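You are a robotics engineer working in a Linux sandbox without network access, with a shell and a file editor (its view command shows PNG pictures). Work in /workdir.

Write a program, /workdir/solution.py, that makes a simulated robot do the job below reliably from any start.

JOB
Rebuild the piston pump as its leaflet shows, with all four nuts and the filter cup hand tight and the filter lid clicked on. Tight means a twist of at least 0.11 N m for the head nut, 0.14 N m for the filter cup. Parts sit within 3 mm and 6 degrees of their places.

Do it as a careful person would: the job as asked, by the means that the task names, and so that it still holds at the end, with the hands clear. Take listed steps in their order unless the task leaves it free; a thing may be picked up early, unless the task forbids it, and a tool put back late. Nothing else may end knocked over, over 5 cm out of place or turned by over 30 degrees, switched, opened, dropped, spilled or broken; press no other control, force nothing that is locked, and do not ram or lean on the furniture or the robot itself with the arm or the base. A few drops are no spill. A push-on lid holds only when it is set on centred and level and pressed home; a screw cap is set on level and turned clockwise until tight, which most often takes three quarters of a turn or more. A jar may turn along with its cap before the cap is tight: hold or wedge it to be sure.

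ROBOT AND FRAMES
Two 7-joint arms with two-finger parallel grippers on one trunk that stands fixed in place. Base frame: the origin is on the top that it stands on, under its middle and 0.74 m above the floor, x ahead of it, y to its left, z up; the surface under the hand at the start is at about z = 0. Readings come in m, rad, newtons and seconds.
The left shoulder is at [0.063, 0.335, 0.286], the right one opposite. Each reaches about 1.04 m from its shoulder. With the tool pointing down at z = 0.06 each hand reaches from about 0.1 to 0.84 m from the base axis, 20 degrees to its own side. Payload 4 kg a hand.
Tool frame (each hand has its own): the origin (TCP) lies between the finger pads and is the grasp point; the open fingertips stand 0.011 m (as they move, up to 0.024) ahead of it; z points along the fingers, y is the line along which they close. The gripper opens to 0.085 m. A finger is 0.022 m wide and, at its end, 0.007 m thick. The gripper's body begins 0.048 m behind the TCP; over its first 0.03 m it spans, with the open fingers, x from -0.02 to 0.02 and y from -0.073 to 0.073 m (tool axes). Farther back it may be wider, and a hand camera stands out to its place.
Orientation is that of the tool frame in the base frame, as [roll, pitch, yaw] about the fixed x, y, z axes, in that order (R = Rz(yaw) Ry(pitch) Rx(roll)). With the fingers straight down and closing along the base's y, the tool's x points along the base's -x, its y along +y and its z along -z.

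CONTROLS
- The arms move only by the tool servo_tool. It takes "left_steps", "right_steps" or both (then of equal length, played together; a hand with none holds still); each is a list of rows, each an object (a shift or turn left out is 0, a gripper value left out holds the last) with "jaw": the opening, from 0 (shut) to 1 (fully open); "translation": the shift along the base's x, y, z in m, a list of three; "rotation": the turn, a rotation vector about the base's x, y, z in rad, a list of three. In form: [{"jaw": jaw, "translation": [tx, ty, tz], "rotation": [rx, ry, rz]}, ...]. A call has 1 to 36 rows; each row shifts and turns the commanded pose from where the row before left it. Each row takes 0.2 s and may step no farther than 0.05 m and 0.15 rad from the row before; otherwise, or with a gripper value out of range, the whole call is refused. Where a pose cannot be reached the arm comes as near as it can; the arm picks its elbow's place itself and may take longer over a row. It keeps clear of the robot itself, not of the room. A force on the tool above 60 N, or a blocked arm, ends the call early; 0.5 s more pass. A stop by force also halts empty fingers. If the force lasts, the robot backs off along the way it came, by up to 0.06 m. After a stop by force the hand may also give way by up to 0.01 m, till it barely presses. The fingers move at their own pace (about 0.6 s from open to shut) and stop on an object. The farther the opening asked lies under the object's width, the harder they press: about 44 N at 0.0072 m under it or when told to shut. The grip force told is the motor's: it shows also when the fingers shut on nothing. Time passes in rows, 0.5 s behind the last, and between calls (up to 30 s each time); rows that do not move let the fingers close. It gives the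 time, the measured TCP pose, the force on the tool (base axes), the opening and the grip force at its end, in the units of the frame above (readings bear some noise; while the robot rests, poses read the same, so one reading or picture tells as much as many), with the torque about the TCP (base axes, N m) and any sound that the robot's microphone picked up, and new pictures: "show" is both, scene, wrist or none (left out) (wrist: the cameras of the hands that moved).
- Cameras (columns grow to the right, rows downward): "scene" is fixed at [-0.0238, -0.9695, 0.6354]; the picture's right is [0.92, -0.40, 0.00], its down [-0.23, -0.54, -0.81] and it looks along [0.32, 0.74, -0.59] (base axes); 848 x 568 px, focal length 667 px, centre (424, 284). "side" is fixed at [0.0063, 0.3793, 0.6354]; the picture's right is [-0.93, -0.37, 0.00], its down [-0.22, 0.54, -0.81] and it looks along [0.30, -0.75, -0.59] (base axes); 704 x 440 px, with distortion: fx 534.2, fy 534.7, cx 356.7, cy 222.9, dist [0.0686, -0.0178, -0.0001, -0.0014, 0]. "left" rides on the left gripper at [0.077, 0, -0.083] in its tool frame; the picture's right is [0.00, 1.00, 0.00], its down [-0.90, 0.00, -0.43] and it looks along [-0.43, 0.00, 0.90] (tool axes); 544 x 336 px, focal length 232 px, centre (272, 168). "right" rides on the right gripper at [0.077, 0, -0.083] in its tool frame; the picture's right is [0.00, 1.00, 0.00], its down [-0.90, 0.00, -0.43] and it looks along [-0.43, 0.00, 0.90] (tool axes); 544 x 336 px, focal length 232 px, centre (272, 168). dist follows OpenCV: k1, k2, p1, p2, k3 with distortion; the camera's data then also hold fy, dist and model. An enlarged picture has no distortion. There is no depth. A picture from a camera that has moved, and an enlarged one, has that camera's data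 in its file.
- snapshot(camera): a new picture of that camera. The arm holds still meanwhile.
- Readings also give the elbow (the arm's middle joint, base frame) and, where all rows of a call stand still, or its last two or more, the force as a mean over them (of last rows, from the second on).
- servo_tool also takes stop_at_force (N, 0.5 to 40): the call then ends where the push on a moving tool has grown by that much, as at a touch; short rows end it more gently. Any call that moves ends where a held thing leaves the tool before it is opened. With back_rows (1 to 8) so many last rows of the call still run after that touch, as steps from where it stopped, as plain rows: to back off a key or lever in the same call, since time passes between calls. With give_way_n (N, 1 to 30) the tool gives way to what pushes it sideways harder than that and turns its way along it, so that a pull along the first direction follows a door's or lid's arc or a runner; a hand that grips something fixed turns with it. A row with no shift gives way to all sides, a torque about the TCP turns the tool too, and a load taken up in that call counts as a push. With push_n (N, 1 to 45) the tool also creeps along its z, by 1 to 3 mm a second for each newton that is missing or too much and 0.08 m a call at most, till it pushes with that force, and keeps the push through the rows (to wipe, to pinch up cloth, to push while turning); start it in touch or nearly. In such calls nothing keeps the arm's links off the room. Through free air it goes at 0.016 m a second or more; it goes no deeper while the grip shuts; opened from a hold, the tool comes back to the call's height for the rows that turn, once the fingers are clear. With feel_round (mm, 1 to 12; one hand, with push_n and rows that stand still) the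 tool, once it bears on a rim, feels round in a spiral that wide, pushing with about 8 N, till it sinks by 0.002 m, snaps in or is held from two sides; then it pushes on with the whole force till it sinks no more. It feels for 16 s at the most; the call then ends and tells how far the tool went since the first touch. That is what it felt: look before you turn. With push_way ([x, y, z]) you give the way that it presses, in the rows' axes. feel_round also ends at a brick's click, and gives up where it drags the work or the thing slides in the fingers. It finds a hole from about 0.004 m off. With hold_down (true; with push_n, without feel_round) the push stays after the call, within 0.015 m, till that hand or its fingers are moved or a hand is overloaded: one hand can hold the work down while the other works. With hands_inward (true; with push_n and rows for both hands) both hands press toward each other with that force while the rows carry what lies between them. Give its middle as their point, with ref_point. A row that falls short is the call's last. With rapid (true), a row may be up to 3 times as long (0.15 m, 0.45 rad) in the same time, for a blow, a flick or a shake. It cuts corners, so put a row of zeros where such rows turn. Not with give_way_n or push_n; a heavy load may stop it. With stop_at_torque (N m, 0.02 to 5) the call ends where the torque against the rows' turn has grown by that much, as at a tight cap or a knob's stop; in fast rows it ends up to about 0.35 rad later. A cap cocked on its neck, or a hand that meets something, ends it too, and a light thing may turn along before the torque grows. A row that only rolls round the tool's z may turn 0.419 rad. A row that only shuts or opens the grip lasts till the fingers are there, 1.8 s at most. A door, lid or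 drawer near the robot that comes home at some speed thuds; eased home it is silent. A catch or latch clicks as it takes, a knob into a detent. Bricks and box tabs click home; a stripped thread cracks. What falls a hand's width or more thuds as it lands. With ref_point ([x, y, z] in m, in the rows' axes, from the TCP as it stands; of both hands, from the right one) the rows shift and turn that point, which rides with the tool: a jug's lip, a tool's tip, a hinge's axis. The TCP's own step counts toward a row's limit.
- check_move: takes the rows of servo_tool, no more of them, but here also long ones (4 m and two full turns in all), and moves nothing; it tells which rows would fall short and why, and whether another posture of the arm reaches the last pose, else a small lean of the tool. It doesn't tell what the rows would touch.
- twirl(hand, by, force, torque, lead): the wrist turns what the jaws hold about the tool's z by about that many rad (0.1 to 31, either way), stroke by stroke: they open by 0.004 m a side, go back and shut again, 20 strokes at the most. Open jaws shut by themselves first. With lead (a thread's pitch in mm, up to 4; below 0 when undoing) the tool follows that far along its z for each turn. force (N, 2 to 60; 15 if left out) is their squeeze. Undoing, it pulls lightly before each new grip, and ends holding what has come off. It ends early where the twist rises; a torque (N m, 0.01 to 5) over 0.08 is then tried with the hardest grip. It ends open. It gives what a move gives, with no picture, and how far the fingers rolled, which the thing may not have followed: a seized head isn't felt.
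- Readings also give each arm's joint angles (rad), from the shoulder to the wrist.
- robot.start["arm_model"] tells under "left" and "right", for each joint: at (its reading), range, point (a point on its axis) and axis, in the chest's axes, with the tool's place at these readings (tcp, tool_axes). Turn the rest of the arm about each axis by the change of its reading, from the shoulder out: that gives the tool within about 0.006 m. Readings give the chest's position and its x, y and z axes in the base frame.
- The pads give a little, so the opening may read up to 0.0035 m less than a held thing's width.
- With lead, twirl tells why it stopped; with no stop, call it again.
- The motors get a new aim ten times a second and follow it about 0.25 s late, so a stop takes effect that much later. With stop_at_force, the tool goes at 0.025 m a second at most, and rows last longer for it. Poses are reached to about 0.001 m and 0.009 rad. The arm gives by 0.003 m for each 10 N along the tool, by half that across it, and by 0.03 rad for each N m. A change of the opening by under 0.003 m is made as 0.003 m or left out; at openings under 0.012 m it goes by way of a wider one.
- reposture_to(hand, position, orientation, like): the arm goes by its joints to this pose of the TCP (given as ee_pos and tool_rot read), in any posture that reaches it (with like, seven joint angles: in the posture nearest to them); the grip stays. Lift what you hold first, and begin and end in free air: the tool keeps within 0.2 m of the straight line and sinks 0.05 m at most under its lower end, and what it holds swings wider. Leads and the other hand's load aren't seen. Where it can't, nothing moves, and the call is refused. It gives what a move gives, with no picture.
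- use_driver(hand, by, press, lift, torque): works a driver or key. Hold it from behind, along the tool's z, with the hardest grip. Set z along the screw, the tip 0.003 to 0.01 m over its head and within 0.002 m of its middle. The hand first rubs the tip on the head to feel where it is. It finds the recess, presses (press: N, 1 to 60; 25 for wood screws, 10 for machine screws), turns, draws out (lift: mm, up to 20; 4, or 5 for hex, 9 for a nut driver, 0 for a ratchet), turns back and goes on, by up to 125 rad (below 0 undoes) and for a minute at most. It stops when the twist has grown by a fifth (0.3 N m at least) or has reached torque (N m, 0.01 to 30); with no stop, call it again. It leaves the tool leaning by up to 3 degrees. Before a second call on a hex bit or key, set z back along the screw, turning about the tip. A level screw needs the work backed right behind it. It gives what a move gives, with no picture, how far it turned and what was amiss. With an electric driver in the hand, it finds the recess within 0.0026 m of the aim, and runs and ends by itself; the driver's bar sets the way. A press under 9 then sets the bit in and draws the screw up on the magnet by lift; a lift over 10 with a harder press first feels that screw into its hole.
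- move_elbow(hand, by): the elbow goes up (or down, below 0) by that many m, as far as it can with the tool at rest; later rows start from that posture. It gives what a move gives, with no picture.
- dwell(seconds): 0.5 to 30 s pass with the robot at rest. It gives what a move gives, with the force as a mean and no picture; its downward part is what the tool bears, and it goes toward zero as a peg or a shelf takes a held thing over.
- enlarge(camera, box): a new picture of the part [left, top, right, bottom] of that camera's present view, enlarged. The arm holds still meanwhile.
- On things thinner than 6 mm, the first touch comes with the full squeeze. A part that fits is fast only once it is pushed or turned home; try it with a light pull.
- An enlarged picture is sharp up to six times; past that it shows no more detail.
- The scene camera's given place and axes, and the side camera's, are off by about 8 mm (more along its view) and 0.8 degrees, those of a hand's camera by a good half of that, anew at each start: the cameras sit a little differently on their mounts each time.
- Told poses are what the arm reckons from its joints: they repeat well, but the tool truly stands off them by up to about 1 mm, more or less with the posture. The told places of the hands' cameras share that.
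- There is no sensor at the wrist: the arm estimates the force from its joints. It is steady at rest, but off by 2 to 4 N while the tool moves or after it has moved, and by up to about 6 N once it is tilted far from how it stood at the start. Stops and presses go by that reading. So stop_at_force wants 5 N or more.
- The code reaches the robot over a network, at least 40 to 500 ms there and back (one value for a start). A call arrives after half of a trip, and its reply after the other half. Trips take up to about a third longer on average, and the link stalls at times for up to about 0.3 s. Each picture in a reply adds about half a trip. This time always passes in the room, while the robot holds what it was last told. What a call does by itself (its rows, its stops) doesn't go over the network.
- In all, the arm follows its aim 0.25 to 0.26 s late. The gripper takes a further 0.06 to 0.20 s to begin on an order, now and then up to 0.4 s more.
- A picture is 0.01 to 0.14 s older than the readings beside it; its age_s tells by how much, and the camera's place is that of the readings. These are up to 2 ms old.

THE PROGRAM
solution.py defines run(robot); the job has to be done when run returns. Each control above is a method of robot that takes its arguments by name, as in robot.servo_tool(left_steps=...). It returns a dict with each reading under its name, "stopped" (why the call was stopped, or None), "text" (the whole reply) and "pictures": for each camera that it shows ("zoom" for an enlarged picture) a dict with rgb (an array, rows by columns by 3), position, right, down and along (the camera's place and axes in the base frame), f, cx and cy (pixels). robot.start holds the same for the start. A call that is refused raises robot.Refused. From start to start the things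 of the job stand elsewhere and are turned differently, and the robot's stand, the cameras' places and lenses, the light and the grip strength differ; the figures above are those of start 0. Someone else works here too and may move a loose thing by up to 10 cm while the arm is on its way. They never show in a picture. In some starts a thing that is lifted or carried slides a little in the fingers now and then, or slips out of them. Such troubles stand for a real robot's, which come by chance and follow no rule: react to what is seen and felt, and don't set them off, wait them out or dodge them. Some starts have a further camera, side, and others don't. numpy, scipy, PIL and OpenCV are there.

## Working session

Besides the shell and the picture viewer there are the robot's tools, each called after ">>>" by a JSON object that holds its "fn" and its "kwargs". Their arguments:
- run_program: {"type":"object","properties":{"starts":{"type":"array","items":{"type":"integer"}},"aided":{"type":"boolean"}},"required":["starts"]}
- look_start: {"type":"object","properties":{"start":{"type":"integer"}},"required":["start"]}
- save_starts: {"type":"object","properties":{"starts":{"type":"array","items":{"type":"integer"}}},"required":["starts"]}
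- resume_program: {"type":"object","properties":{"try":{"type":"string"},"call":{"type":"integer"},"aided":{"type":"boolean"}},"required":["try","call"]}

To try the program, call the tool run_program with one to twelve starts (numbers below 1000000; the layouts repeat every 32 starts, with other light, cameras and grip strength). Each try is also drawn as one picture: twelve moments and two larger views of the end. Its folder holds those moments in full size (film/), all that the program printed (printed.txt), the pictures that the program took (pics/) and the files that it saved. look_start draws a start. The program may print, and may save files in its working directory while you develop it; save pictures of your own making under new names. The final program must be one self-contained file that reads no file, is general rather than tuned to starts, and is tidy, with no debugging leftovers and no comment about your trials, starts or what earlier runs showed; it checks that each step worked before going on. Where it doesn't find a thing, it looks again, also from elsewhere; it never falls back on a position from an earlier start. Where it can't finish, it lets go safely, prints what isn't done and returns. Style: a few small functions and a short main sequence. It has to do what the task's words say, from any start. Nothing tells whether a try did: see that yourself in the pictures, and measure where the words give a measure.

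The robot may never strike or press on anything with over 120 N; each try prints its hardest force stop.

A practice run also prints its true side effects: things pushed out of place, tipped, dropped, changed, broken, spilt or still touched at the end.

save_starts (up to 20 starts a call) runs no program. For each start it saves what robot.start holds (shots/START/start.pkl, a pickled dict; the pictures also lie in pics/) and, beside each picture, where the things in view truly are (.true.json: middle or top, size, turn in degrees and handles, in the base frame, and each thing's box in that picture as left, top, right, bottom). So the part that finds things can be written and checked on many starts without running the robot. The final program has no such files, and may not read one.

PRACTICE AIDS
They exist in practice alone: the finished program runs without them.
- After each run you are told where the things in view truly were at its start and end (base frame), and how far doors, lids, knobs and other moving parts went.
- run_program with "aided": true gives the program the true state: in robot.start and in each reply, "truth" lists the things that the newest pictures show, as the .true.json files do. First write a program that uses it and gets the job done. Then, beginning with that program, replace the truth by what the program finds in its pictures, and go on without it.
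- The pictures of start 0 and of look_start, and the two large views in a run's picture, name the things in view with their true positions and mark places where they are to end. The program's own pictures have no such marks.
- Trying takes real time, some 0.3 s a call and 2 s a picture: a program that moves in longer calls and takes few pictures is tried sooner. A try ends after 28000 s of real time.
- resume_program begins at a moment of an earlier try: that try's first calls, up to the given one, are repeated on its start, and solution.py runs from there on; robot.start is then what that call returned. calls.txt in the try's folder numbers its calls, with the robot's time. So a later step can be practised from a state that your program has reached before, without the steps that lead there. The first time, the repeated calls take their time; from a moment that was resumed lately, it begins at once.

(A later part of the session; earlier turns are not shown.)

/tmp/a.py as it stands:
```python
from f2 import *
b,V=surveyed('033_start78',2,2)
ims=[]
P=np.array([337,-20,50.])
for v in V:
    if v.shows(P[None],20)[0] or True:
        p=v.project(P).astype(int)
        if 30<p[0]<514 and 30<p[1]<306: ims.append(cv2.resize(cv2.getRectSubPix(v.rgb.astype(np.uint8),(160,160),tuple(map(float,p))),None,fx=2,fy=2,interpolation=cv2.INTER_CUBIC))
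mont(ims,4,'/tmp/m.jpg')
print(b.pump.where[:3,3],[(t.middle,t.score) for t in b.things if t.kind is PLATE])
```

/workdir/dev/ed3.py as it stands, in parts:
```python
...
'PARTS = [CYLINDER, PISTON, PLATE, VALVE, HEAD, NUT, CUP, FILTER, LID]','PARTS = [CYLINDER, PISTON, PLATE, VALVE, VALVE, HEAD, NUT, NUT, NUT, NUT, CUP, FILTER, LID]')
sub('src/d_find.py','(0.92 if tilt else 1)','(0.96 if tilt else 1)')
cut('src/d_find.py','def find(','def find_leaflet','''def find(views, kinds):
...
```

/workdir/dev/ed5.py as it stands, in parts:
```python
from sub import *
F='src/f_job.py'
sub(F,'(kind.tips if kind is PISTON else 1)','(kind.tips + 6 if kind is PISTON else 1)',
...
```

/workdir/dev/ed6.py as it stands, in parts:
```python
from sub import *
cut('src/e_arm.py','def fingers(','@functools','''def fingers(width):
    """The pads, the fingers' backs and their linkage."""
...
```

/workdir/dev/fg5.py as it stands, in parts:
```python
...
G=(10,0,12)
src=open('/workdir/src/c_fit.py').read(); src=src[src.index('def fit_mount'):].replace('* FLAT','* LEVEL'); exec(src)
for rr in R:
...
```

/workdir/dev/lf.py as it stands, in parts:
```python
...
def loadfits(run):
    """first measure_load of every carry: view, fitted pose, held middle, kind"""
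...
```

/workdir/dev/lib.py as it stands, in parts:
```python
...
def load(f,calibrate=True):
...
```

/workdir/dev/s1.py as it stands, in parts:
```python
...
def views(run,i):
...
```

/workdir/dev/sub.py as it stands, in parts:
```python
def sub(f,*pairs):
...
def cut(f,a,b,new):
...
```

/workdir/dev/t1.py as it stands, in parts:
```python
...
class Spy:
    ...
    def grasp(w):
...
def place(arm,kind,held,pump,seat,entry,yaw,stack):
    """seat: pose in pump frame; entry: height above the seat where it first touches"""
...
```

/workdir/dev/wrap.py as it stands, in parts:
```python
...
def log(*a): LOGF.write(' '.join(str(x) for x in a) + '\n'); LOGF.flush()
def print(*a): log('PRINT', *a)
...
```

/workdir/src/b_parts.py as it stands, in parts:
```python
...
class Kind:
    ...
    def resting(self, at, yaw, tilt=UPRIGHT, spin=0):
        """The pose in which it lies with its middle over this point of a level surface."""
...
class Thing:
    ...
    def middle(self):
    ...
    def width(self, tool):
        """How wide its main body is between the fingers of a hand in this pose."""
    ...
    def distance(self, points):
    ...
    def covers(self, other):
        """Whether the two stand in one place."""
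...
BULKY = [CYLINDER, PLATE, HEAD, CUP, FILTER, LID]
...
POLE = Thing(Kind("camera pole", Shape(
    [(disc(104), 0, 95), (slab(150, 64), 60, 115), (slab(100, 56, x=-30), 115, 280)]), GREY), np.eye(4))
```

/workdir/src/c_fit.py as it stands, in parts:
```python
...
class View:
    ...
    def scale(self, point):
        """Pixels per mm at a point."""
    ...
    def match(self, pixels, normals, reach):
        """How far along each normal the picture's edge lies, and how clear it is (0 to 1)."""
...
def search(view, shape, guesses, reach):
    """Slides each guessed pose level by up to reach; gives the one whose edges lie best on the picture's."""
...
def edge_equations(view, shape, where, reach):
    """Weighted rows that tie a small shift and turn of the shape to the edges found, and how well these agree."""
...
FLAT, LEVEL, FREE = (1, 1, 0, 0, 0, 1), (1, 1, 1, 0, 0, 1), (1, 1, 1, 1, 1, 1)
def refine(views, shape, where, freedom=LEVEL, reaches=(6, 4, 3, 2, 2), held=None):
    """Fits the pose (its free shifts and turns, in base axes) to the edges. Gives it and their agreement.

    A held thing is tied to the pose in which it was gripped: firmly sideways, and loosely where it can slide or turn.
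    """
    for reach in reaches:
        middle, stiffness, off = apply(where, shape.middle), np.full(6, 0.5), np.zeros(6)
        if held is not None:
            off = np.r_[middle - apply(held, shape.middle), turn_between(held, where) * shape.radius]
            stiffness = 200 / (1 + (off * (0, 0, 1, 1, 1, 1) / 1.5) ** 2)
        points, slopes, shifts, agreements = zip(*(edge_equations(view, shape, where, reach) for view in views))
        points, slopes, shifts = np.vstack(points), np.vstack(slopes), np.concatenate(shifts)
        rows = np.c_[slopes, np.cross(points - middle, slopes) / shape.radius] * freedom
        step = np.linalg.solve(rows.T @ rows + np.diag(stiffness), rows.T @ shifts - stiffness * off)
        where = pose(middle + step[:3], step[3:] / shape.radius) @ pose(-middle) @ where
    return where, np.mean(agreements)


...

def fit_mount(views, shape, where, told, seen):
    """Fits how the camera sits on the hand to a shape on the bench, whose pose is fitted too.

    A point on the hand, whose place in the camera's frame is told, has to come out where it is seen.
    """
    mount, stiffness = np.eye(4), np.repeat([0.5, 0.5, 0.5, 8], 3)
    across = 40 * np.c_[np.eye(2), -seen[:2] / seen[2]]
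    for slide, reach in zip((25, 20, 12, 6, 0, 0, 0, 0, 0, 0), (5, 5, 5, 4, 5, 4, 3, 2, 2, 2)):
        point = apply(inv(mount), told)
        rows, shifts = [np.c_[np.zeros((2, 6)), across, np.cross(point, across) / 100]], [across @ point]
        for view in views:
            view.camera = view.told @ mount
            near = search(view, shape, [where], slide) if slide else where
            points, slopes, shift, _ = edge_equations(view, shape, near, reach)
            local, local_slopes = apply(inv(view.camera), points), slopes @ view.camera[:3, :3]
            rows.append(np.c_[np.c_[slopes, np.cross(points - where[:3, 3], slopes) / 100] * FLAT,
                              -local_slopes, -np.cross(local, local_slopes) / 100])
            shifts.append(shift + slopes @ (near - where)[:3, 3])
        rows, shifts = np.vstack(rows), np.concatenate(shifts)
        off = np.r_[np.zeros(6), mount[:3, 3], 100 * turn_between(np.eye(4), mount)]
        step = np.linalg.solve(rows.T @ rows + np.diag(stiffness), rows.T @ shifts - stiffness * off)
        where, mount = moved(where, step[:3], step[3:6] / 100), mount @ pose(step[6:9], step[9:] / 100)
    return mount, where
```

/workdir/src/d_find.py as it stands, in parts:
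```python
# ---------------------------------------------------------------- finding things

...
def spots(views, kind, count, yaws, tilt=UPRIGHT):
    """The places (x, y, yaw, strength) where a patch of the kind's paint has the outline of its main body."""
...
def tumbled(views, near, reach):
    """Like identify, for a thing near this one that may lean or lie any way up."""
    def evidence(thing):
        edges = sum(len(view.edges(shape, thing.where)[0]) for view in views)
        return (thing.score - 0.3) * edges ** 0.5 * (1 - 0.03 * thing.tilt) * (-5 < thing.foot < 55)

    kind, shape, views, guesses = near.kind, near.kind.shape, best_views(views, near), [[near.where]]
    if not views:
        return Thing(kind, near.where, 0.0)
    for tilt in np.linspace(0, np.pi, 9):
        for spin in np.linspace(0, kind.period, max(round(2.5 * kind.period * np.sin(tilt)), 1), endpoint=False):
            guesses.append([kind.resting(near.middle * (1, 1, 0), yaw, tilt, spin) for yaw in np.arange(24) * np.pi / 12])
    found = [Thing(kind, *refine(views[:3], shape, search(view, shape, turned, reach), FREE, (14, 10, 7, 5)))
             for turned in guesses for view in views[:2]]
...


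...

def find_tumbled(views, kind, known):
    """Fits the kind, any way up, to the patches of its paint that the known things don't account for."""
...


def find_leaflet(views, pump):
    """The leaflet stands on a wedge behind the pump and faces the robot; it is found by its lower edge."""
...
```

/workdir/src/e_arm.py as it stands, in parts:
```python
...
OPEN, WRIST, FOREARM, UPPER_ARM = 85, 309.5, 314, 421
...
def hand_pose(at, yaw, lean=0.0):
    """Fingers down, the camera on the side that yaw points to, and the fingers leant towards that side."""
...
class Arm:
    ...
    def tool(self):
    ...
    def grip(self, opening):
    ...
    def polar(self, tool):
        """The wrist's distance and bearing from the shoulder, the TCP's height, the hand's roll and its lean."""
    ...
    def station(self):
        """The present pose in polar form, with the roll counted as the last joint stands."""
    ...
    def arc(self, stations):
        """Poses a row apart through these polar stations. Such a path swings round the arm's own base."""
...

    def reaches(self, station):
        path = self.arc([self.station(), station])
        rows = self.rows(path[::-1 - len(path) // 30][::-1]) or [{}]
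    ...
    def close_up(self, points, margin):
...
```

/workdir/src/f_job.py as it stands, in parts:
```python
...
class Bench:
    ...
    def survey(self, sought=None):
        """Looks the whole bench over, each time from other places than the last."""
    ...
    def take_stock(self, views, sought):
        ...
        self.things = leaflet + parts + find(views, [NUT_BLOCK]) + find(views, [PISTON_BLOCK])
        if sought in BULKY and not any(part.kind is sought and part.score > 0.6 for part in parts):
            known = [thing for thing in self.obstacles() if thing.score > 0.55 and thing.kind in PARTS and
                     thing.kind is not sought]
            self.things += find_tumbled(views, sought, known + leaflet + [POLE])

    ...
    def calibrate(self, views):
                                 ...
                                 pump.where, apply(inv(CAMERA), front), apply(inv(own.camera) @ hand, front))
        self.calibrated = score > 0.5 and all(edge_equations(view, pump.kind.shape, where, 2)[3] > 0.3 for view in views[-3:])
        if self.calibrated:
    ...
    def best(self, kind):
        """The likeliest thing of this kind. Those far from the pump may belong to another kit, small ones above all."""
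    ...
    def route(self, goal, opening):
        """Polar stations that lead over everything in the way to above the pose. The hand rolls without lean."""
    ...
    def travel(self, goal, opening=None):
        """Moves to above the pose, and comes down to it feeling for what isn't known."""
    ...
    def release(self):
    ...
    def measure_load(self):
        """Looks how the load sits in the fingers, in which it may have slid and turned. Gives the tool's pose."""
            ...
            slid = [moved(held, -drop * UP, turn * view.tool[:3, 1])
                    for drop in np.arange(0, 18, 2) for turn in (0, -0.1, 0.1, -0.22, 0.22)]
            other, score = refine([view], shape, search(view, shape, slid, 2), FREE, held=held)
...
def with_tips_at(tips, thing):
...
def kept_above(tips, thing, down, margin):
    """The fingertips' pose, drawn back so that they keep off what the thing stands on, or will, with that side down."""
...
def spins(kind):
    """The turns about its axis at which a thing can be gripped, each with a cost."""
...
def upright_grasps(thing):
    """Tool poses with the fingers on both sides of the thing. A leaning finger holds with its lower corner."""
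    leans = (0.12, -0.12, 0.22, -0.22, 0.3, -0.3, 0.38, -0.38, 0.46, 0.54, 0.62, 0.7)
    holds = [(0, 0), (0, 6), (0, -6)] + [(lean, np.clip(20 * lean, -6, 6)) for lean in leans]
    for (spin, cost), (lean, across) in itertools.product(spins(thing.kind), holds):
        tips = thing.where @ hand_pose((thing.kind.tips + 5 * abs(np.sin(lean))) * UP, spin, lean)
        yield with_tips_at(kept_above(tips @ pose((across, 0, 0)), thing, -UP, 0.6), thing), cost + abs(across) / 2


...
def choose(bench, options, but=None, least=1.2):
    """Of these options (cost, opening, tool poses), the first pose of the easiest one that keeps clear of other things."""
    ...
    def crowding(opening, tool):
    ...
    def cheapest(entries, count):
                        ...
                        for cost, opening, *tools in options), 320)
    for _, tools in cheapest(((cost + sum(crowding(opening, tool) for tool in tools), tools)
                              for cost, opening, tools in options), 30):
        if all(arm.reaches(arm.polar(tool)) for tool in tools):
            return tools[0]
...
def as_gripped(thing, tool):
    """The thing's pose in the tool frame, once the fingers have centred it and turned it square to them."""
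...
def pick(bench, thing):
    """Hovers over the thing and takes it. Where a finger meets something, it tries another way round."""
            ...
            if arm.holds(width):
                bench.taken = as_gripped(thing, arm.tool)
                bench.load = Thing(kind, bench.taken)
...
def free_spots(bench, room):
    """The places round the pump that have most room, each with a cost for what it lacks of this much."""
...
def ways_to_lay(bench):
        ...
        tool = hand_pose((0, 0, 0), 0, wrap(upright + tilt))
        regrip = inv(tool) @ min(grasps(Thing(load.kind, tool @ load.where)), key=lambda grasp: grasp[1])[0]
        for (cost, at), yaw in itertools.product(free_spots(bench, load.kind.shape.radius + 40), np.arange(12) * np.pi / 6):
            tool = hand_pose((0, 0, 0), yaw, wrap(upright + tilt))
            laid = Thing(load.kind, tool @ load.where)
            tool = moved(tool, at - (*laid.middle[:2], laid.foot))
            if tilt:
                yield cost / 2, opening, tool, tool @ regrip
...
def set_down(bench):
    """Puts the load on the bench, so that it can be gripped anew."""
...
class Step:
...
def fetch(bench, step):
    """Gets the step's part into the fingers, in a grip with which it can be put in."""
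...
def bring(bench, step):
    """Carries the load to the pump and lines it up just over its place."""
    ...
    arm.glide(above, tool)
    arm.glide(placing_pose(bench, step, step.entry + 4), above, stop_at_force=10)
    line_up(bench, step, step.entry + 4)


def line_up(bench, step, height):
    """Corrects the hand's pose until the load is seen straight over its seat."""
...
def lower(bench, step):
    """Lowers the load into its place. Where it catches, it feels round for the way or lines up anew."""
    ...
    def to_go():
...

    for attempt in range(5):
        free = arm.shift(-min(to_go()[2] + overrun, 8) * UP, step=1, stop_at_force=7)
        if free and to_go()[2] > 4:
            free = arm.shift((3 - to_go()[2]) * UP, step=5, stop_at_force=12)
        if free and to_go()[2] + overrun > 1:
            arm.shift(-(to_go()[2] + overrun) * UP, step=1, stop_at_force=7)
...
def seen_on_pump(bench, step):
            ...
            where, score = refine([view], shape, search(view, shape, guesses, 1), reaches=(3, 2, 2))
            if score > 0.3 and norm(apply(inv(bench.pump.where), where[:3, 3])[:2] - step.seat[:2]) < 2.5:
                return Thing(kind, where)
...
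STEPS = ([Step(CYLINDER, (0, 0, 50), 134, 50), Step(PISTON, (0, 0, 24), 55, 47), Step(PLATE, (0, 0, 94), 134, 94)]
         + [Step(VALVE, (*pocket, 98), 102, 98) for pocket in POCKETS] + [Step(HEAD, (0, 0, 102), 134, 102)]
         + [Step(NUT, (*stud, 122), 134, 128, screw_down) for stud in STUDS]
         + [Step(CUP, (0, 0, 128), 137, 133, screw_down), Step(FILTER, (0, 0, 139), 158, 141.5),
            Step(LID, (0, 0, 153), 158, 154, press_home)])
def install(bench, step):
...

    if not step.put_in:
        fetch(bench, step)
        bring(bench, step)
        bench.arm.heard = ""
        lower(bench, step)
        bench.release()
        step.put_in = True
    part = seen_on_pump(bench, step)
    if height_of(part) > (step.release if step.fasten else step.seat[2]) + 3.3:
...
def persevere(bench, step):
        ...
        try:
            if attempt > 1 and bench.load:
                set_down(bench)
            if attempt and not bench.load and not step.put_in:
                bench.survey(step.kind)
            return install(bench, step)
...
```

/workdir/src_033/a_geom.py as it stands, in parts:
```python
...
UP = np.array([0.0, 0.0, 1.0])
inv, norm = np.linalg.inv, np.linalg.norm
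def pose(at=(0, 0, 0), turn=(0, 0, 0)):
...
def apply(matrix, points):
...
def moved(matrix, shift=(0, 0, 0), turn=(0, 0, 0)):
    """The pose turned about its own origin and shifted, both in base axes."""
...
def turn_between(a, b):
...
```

View /tmp/m.jpg

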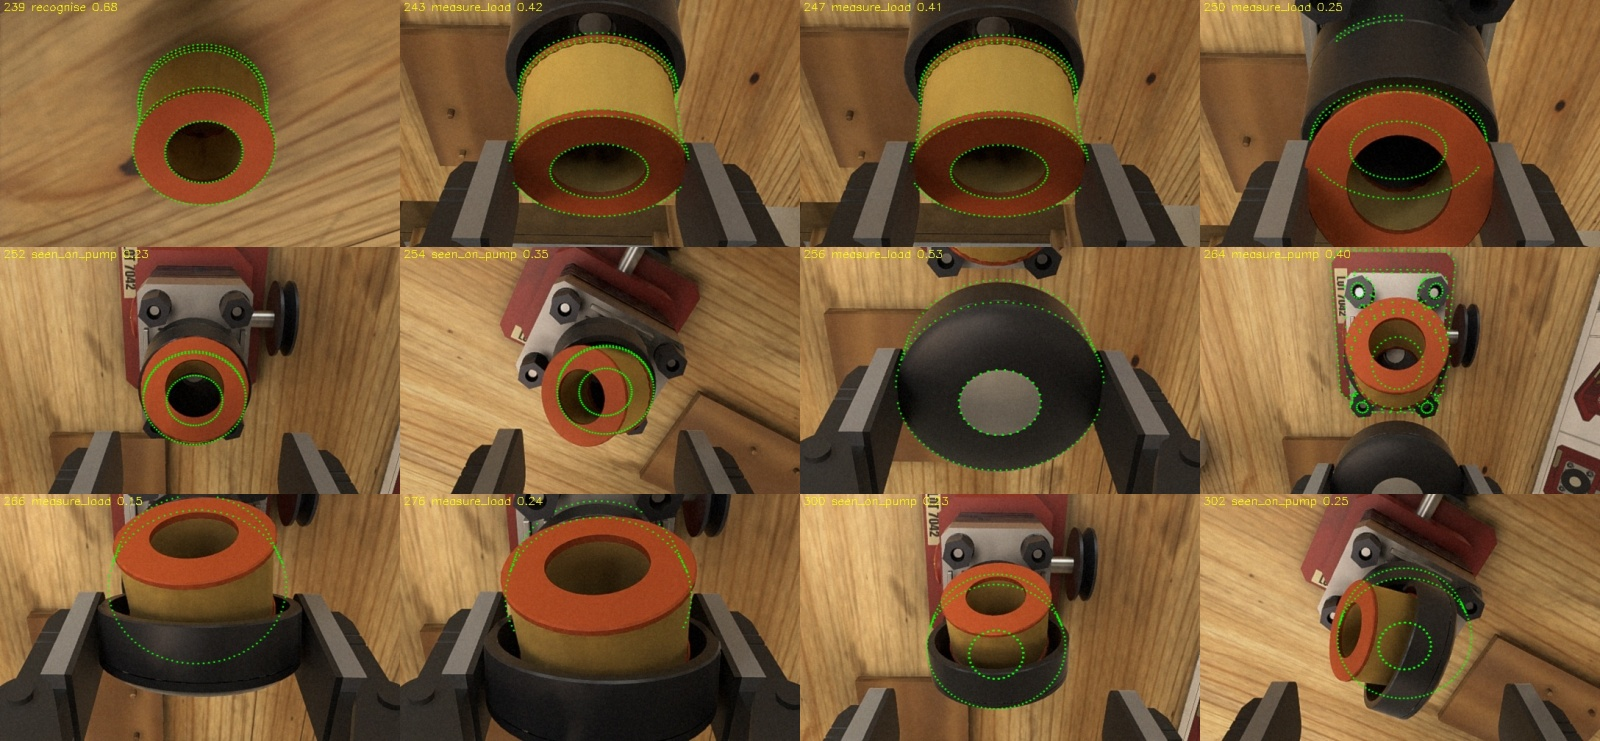

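```bash
cd /workdir/dev; cat > sc2.py <<'E'
import sys,glob,re,numpy as np,collections
S=collections.defaultdict(list)
for run in sys.argv[1:]:
  for d in sorted(glob.glob('/workdir/runs/%s_*'%run)):
    if d.endswith('102'): continue
    last=None; first=None; name=''
    for l in open(d+'/log.txt'):
        if l.startswith('STEP'): name=' '.join(l.split()[2:-4]); first=None; last=None
        m=re.match(r' fit \d+ (\w+) \[(.*?)\] yaw (\S+) tilt \[(.*?)\] score ([\d.]+)',l)
        if not m: continue
        s=float(m[5])
        if m[1]=='measure_load':
            if first is None: first=s; S[name,'first'].append(s)
            last=s
        if m[1]=='seen_on_pump':
            if last is not None: S[name,'lowered'].append(last); last=None
            S[name,'seen'].append(s)
        if m[1]=='measure_pump': S[name,'pump'].append(s)
        if m[1]=='recognise': S[name,'rec'].append(s)
for n in dict.fromkeys(k[0] for k in S):
    print('%-16s'%n,*['%s %s |'%(w,' '.join('%d'%(100*x) for x in [*np.sort(S[n,w])[:3],np.median(S[n,w])])) for w in ('rec','first','lowered','seen','pump')])
E
python sc2.py 035 036
```

```text
finned cylinder  rec 16 17 71 81 | first 28 32 32 74 | lowered 33 49 50 69 | seen 77 77 81 85 | pump 53 54 54 65 |
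piston           rec 44 46 56 65 | first 23 37 38 54 | lowered 37 42 43 53 | seen 67 72 78 87 | pump 49 49 56 62 |
valve plate      rec 80 81 82 86 | first 49 49 51 70 | lowered 24 30 31 63 | seen 69 72 75 83 | pump 49 49 50 57 |
disc valve       rec 5 11 63 73 | first 59 61 62 69 | lowered 63 64 65 71 | seen 56 60 62 68 | pump 52 52 53 60 |
cylinder head    rec 8 63 67 73 | first 33 43 44 56 | lowered 23 26 37 50 | seen 62 62 66 70 | pump 46 50 50 60 |
head nut         rec 12 59 66 76 | first 44 46 47 62 | lowered 51 56 56 68 | seen 62 63 64 72 | pump 40 42 44 56 |
filter cup       rec 11 30 63 69 | first 40 45 49 56 | lowered 38 42 48 52 | seen 66 66 68 72 | pump 49 50 52 59 |
pleated filter   rec 67 67 67 70 | first 35 37 45 58 | lowered 18 36 36 55 | seen 67 71 72 76 | pump 52 53 54 60 |
filter lid       rec 80 81 81 85 | first 56 56 59 69 | lowered 44 47 51 65 | seen 77 78 79 84 | pump 53 53 54 61 |
```

```bash
cd /workdir; cp -r src src_036; cd dev; cat sub.py; cat > ed1.py <<'E'
from sub import *
cut('src/c_fit.py','def fit_mount(','# ---------------------------------------------------------------- finding' if False else None,'''def fit_mount(views, shape, where, told, seen):
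    """Fits how the camera sits on the hand to a shape on the bench, whose pose is fitted too.

    A point on the hand, whose place in the camera's frame is told, has to come out where it is seen.
    In each view the arm may stand a little off its told place.
    """
    mount, errors = np.eye(4), np.zeros((len(views), 3))
    stiffness = np.repeat([0.01, 0.01, 0.05, 2, 5], [3, 3, 3, 3, errors.size])
    across = 40 * np.c_[np.eye(2), -seen[:2] / seen[2]]
    for slide, reach in zip((25, 20, 12, 6, 0, 0, 0, 0, 0, 0), (5, 5, 5, 4, 5, 4, 3, 2, 2, 2)):
        point = apply(inv(mount), told)
        rows = [np.c_[np.zeros((2, 6)), across, np.cross(point, across) / 100, np.zeros((2, errors.size))]]
        shifts = [across @ point]
        for view, error, own in zip(views, errors, np.eye(len(views)) * (not slide)):
            view.camera, there = view.told @ mount, moved(where, error)
            near = search(view, shape, [there], slide) if slide else there
            points, slopes, shift, _ = edge_equations(view, shape, near, reach)
            local, local_slopes = apply(inv(view.camera), points), slopes @ view.camera[:3, :3]
            rows.append(np.c_[np.c_[slopes, np.cross(points - where[:3, 3], slopes) / 100] * FLAT,
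                              -local_slopes, -np.cross(local, local_slopes) / 100, np.kron(own, slopes)])
            shifts.append(shift + slopes @ (near - there)[:3, 3])
        rows, shifts = np.vstack(rows), np.concatenate(shifts)
        off = np.r_[np.zeros(6), mount[:3, 3], 100 * turn_between(np.eye(4), mount), errors.ravel()]
        step = np.linalg.solve(rows.T @ rows + np.diag(stiffness), rows.T @ shifts - stiffness * off)
        where, mount = moved(where, step[:3], step[3:6] / 100), mount @ pose(step[6:9], step[9:12] / 100)
        errors += step[12:].reshape(-1, 3)
    return mount, where


''') if False else None
s=open('/workdir/src/c_fit.py').read(); s=s[:s.index('def fit_mount(')]+'''def fit_mount(views, shape, where, told, seen):
    """Fits how the camera sits on the hand to a shape on the bench, whose pose is fitted too.

    A point on the hand, whose place in the camera's frame is told, has to come out where it is seen.
    In each view the arm may stand a little off its told place.
    """
    mount, errors = np.eye(4), np.zeros((len(views), 3))
    stiffness = np.repeat([0.01, 0.01, 0.05, 2, 5], [3, 3, 3, 3, errors.size])
    across = 40 * np.c_[np.eye(2), -seen[:2] / seen[2]]
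    for slide, reach in zip((25, 20, 12, 6, 0, 0, 0, 0, 0, 0), (5, 5, 5, 4, 5, 4, 3, 2, 2, 2)):
        point = apply(inv(mount), told)
        rows = [np.c_[np.zeros((2, 6)), across, np.cross(point, across) / 100, np.zeros((2, errors.size))]]
        shifts = [across @ point]
        for view, error, own in zip(views, errors, np.eye(len(views)) * (not slide)):
            view.camera, there = view.told @ mount, moved(where, error)
            near = search(view, shape, [there], slide) if slide else there
            points, slopes, shift, _ = edge_equations(view, shape, near, reach)
            local, local_slopes = apply(inv(view.camera), points), slopes @ view.camera[:3, :3]
            rows.append(np.c_[np.c_[slopes, np.cross(points - where[:3, 3], slopes) / 100] * FLAT,
                              -local_slopes, -np.cross(local, local_slopes) / 100, np.kron(own, slopes)])
            shifts.append(shift + slopes @ (near - there)[:3, 3])
        rows, shifts = np.vstack(rows), np.concatenate(shifts)
        off = np.r_[np.zeros(6), mount[:3, 3], 100 * turn_between(np.eye(4), mount), errors.ravel()]
        step = np.linalg.solve(rows.T @ rows + np.diag(stiffness), rows.T @ shifts - stiffness * off)
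        where, mount = moved(where, step[:3], step[3:6] / 100), mount @ pose(step[6:9], step[9:12] / 100)
        errors += step[12:].reshape(-1, 3)
    return mount, where


'''; open('/workdir/src/c_fit.py','w').write(s)
sub('src/c_fit.py','stiffness = 200 / (1 +','stiffness = 3 * views[0].scale(middle) ** 2 / (1 +')
sub('src/f_job.py','all(edge_equations(view, pump.kind.shape, where, 2)[3] > 0.3 for view in views[-3:])','all(refine([view], pump.kind.shape, where)[1] > 0.35 for view in views[-3:])',
 'bench.taken = as_gripped(thing, arm.tool)','bench.taken = as_gripped(thing, arm.close_up(thing.corners, 8).tool)',
 'if all(arm.reaches(arm.polar(tool)) for tool in tools):','if all(arm.reaches(*bench.route(tool, opening), arm.polar(tool)) for tool in tools):',
 '''    for _, tools in cheapest(((cost + sum(crowding(opening, tool) for tool in tools), tools)
                              for cost, opening, tools in options), 30):''','''    for _, opening, tools in cheapest(((cost + sum(crowding(opening, tool) for tool in tools), opening, tools)
                                       for cost, opening, tools in options), 30):''',
 'if score > 0.3 and norm(apply(inv(bench.pump.where), where','if score > 0.45 and norm(apply(inv(bench.pump.where), where')
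sub('src/e_arm.py','''    def reaches(self, station):
        path = self.arc([self.station(), station])''','''    def reaches(self, *stations):
        path = self.arc([self.station(), *stations])''')
E
python ed1.py; grep -n "scale" /workdir/runs/036_start113/log.txt | head -2; python - <<'E'
import sys; sys.path.insert(0,'/workdir/dev')
from lf import *
for v,w,s,off,kind,rec in loadfits('036_start113')+loadfits('036_start116'): print(kind.name,'%.1f'%v.scale(apply(w,kind.shape.middle)),end='; ')
E
```

```text
def sub(f,*pairs):
    f='/workdir/'+f; s=open(f).read()
    for a,b in zip(pairs[::2],pairs[1::2]):
        assert a in s,(f,a); s=s.replace(a,b)
    open(f,'w').write(s)
def cut(f,a,b,new):
    f='/workdir/'+f; s=open(f).read(); i=s.index(a); j=s.index(b,i+1) if b else len(s); open(f,'w').write(s[:i]+new+s[j:])
finned cylinder 3.2; piston 5.2; valve plate 3.9; disc valve 9.5; disc valve 10.0; cylinder head 4.1; head nut 8.8; head nut 10.0; head nut 9.0; head nut 8.9; filter cup 4.5; pleated filter 5.1; filter lid 4.7; finned cylinder 3.3; piston 5.2; valve plate 3.9; disc valve 9.2; disc valve 9.3; cylinder head 4.7; head nut 9.0; head nut 8.9; head nut 9.0; head nut 9.0; filter cup 4.5; pleated filter 5.1; filter lid 4.7; 
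```

```bash
cd /workdir/dev; cat > ed2.py <<'E'
from sub import *
sub('src/d_find.py','''    """Like identify, for a thing near this one that may lean or lie any way up."""
''','''    """Like identify, for a thing near this one that may lean or lie any way up, on the bench or high on the pump."""
''','(1 - 0.03 * thing.tilt) * (-5 < thing.foot < 55)','(1 - 0.03 * thing.tilt) * (0.9 * level - 5 < thing.foot < level + 55)',
'''[[near.where]]
''','''[[near.where]]
    level = near.foot * (near.foot > 40)
''',
'''            guesses.append([kind.resting(near.middle * (1, 1, 0), yaw, tilt, spin) for yaw in np.arange(24) * np.pi / 12])''',
'''            guesses.append([kind.resting((*near.middle[:2], level), k * np.pi / 12, tilt, spin) for k in range(24)])''')
cut('src/d_find.py','def find_tumbled','def find_leaflet','''def find_tumbled(views, kind, pump, known):
    """Fits the kind, any way up, to the pump's top and to patches of its paint that known things don't account for."""
    places = [Thing(kind, kind.resting((x, y, 0), yaw)) for x, y, yaw, _ in spots(views, kind, 20, np.arange(0, 3.1, 0.2))]
    places = [place for place in places if kind in BULKY and not any(other.covers(place) for other in known)]
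    found = [tumbled(views, place, 22) for place in places[:6]]
    deck = max(top for outline, _, top in pump.kind.shape.solids if np.ptp(outline) > 40)
    for level in {deck, pump.kind.shape.top if kind in BULKY else deck}:
        thing = tumbled(views, Thing(kind, kind.resting((*pump.middle[:2], level), pump.yaw)), 32)
        found += [thing] * (thing.score > 0.45 and pump.distance([thing.middle]) > 0)
    return [replace(thing, score=0.85 * thing.score) for thing in found]


''')
sub('src/f_job.py','''        if sought in BULKY and not any(part.kind is sought and part.score > 0.6 for part in parts):''',
'''        if sum(part.kind is sought and part.score > 0.6 for part in parts) < self.wanted.count(sought):''',
'find_tumbled(views, sought, known + leaflet + [POLE])','find_tumbled(views, sought, self.pump, known + leaflet + [POLE])',
'for drop in np.arange(0, 18, 2)','for drop in np.arange(-6, 18, 2)',
'''    leans = (0.12, -0.12, 0.22, -0.22, 0.3, -0.3, 0.38, -0.38, 0.46, 0.54, 0.62, 0.7)
''','''    leans = (0.12, -0.12, 0.22, -0.22, 0.3, -0.3, 0.38, -0.38, 0.46, 0.54, 0.62, 0.7, -0.56, -0.7, 0.85, 1)
''','''        yield with_tips_at(kept_above(tips @ pose((across, 0, 0)), thing, -UP, 0.6), thing), cost + abs(across) / 2
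''','''        cost += abs(across) / 2 + 40 * (not -0.4 < lean < 0.8)
        yield with_tips_at(kept_above(tips @ pose((across, 0, 0)), thing, -UP, 0.6), thing), cost
''',
'''        regrip = inv(tool) @ min(grasps(Thing(load.kind, tool @ load.where)), key=lambda grasp: grasp[1])[0]
''','''        laid = Thing(load.kind, tool @ load.where)
        regrip = inv(tool) @ min(grasps(laid), key=lambda grasp: grasp[1] + laid.width(grasp[0]))[0]
''',
'''above, stop_at_force=10)
    line_up(bench, step, step.entry + 4)
''','''above, stop_at_force=10)
''',
'''    for attempt in range(5):
        free = arm.shift(-min(to_go()[2] + overrun, 8) * UP, step=1, stop_at_force=7)
        if free and to_go()[2] > 4:
            free = arm.shift((3 - to_go()[2]) * UP, step=5, stop_at_force=12)
''','''    def undisturbed():
        before = bench.load.corners
        bench.measure_load()
        return bench.load.score > 0.33 and np.abs(bench.load.corners - before).max() < 2

    line_up(bench, step, step.entry + 4)
    for attempt in range(5):
        free = arm.shift(-min(to_go()[2] + overrun, 8) * UP, step=1, stop_at_force=7)
        if free and to_go()[2] > 5:
            free = undisturbed() and arm.shift((3 - to_go()[2]) * UP, step=5, stop_at_force=12)
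''',
'''    if not step.put_in:
        fetch(bench, step)
        bring(bench, step)
        bench.arm.heard = ""
        lower(bench, step)
        bench.release()
        step.put_in = True
''','''    if bench.load or not step.put_in:
        step.put_in = False
        fetch(bench, step)
        bring(bench, step)
        step.put_in, bench.arm.heard = True, ""        # even if it slips now, it may drop into its place
        lower(bench, step)
        bench.release()
''','''            if attempt > 1 and bench.load:
                set_down(bench)
''','''            if attempt > 1 and bench.load:
                step.put_in = False
                set_down(bench)
''')
E
python ed2.py; cat > x_flip.py <<'E'

def truth_of(kind):
    return [(np.array(t['centre']) * 1e3, t.get('tilt'), [k for k in t if k not in ('name', 'centre', 'yaw', 'box')][:0]) for t in SPY[0].truth if t['name'] == kind.name and 'centre' in t]
def install(bench, step):
    fetch(bench, step); bench.measure_load(); log('RESULT held', step.kind.name, 'score %.2f' % bench.load.score); set_down(bench)
_grasps = grasps
def persevere(bench, step):
    global grasps
    arm = bench.arm; rng = np.random.default_rng(int(abs(arm.lens['f']) * 1000))
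    order = FLIPS[:]; rng.shuffle(order)
    for n, i in enumerate(order):
        step = STEPS_ALL[i]; kind = step.kind
        try:
            log('STEP', i, kind.name, 'call', SPY[0].n, 'real %.0f' % (time.time() - T0))
            thing = bench.best(kind)
            if not thing: log('RESULT none', kind.name); continue
            def steep(t):
                for spin, cost in spins(t.kind):
                    for lean in (0.7, 0.85, 1.0):
                        tips = t.where @ hand_pose(t.kind.shape.middle, spin, lean)
                        yield with_tips_at(kept_above(tips, t, -UP, 1), t), cost + 60 * (1 - lean)
            grasps = steep
            try: pick(bench, thing)
            finally: grasps = _grasps
            lean = -rng.uniform(*LEANS)
            bench.travel(choose(bench, [(c + rng.uniform(0, 20), 60, hand_pose(at + 125 * UP, y, lean)) for c, at in free_spots(bench, 90) for y in np.arange(12) * np.pi / 6], least=5))
            bench.load = None; arm.grip(OPEN); bench.fell_at = arm.tool[:3, 3]
        except Trouble as e:
            log('RESULT setup failed', kind.name, e)
            if bench.load: set_down(bench)
            continue
        for attempt in range(5):
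            try:
                if attempt > 1 and bench.load: set_down(bench)
                if not bench.load: bench.survey(kind)
                log(' truth', truth_of(kind)); install(bench, step); break
            except Trouble as e: log('PRINT', e)
        else:
            log('RESULT FAILED', kind.name)
            if bench.load: bench.release()
STEPS_ALL = STEPS[:]; del STEPS[1:]
FLIPS = [2, 5, 10, 12]; LEANS = 1.0, 1.4
E
cd ..; python build.py extra=dev/x_flip.py limit=2400; cd dev; python a.py 2>&1 | tail -32
```

```text
1497 lines
   place [352.69   0.9  115.11   0.67  -0.  ]
== valve plate 0.25
valve plate tilt 0.25 [508.37   0.84  31.77   0.17   0.02] roll -0.20 w 56.0 [ 6.5  5.2 71.6 53.7] 0.3s
   place [382.31   0.96 115.85   0.61  -0.12]
== valve plate 2.98
valve plate tilt 2.98 [453.17   1.41  26.53  -1.61   1.  ] roll 0.13 w 56.0 [ 2.6 38.9 22.  32.1 61.9 16.9 72.8] 0.5s
   lay [439.8    1.1   49.8   -1.62  -0.66] [ 80.29 165.43  39.  ] tilt 1.57 foot -0.0 2.2s
valve plate tilt 1.57 [673.17   1.91  43.59  -2.43   1.  ] roll 0.00 w 56.0 [25.1 45.7 72.4] 0.2s
   lay [613.49   1.4   23.58  -0.35  -0.57] [ 80.29 125.43   4.  ] tilt 0.00 foot -0.0 1.6s
valve plate tilt 0.00 [455.88   1.53  21.11  -0.48   0.  ] roll 0.00 w 56.0 [ 4.4 45.7] 0.2s
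   place [352.69   0.9  115.11   0.67  -0.  ]
== cylinder head 2.7
cylinder head tilt 2.70 [465.55   0.45  49.47   1.52   0.7 ] roll -0.00 w 78.0 [ 33.8   4.5 116.3  73.9 110.8  28.4] 0.3s
   lay [499.74   1.    43.87  -1.52  -0.43] [200.29 165.43  28.  ] tilt 1.57 foot -0.0 2.1s
cylinder head tilt 1.57 [636.32   1.72  29.35  -2.24   1.  ] roll 0.00 w 78.0 [13.9 89.3 30.5 79.5] 0.2s
   lay [610.44   1.4   18.53  -0.35  -0.57] [ 80.29 125.43  10.59] tilt 0.00 foot -0.0 1.4s
cylinder head tilt 0.00 [455.88   1.53  23.61   1.09   0.  ] roll 0.00 w 56.0 [ 6.9 26.9] 0.2s
   place [352.69   0.9  125.61   0.67   0.  ]
== filter lid 3.141592653589793
filter lid tilt 3.14 [567.73   1.35  21.16  -2.     1.  ] roll -0.00 w 56.9 [  2.8  23.1  86.5  15.5 123.9  17.7] 1.6s
   lay [604.88   1.09  40.64  -1.09  -0.57] [160.29 205.43  28.5 ] tilt 1.57 foot -0.0 2.4s
filter lid tilt 1.57 [563.71   1.89  32.98  -1.89   1.  ] roll 0.00 w 57.0 [ 14.6  17.9 103.3] 0.1s
   lay [613.39   1.4   23.4   -0.35  -0.57] [ 80.29 125.43   7.25] tilt 0.00 foot -0.0 1.3s
filter lid tilt 0.00 [455.88   1.53  22.4   -0.48   0.  ] roll 0.00 w 57.0 [ 6.  45.7] 0.6s
   place [352.69   0.9  176.4    0.67   0.  ]
== filter cup 3.141592653589793
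filter cup tilt 3.14 [568.2    1.36  21.88  -2.     1.  ] roll -0.00 w 49.9 [  2.5  24.8  85.8  16.2 124.5  20.2] 1.6s
   lay [601.64   1.1   38.25  -1.1   -0.57] [160.29 205.43  25.  ] tilt 1.57 foot -0.0 2.4s
filter cup tilt 1.57 [562.8    1.88  30.2   -1.88   1.  ] roll 0.00 w 50.0 [ 10.9  21.4 107.3] 0.1s
   lay [647.63   0.89  28.23  -0.36  -0.57] [320.29  85.43  15.  ] tilt 0.00 foot -0.0 1.3s
filter cup tilt 0.00 [490.24   1.01  32.73  -0.49   0.  ] roll 0.00 w 50.0 [14.5 65.8 28.9 28.4] 1.4s
   place [352.69   0.9  165.73   0.67   0.  ]
```

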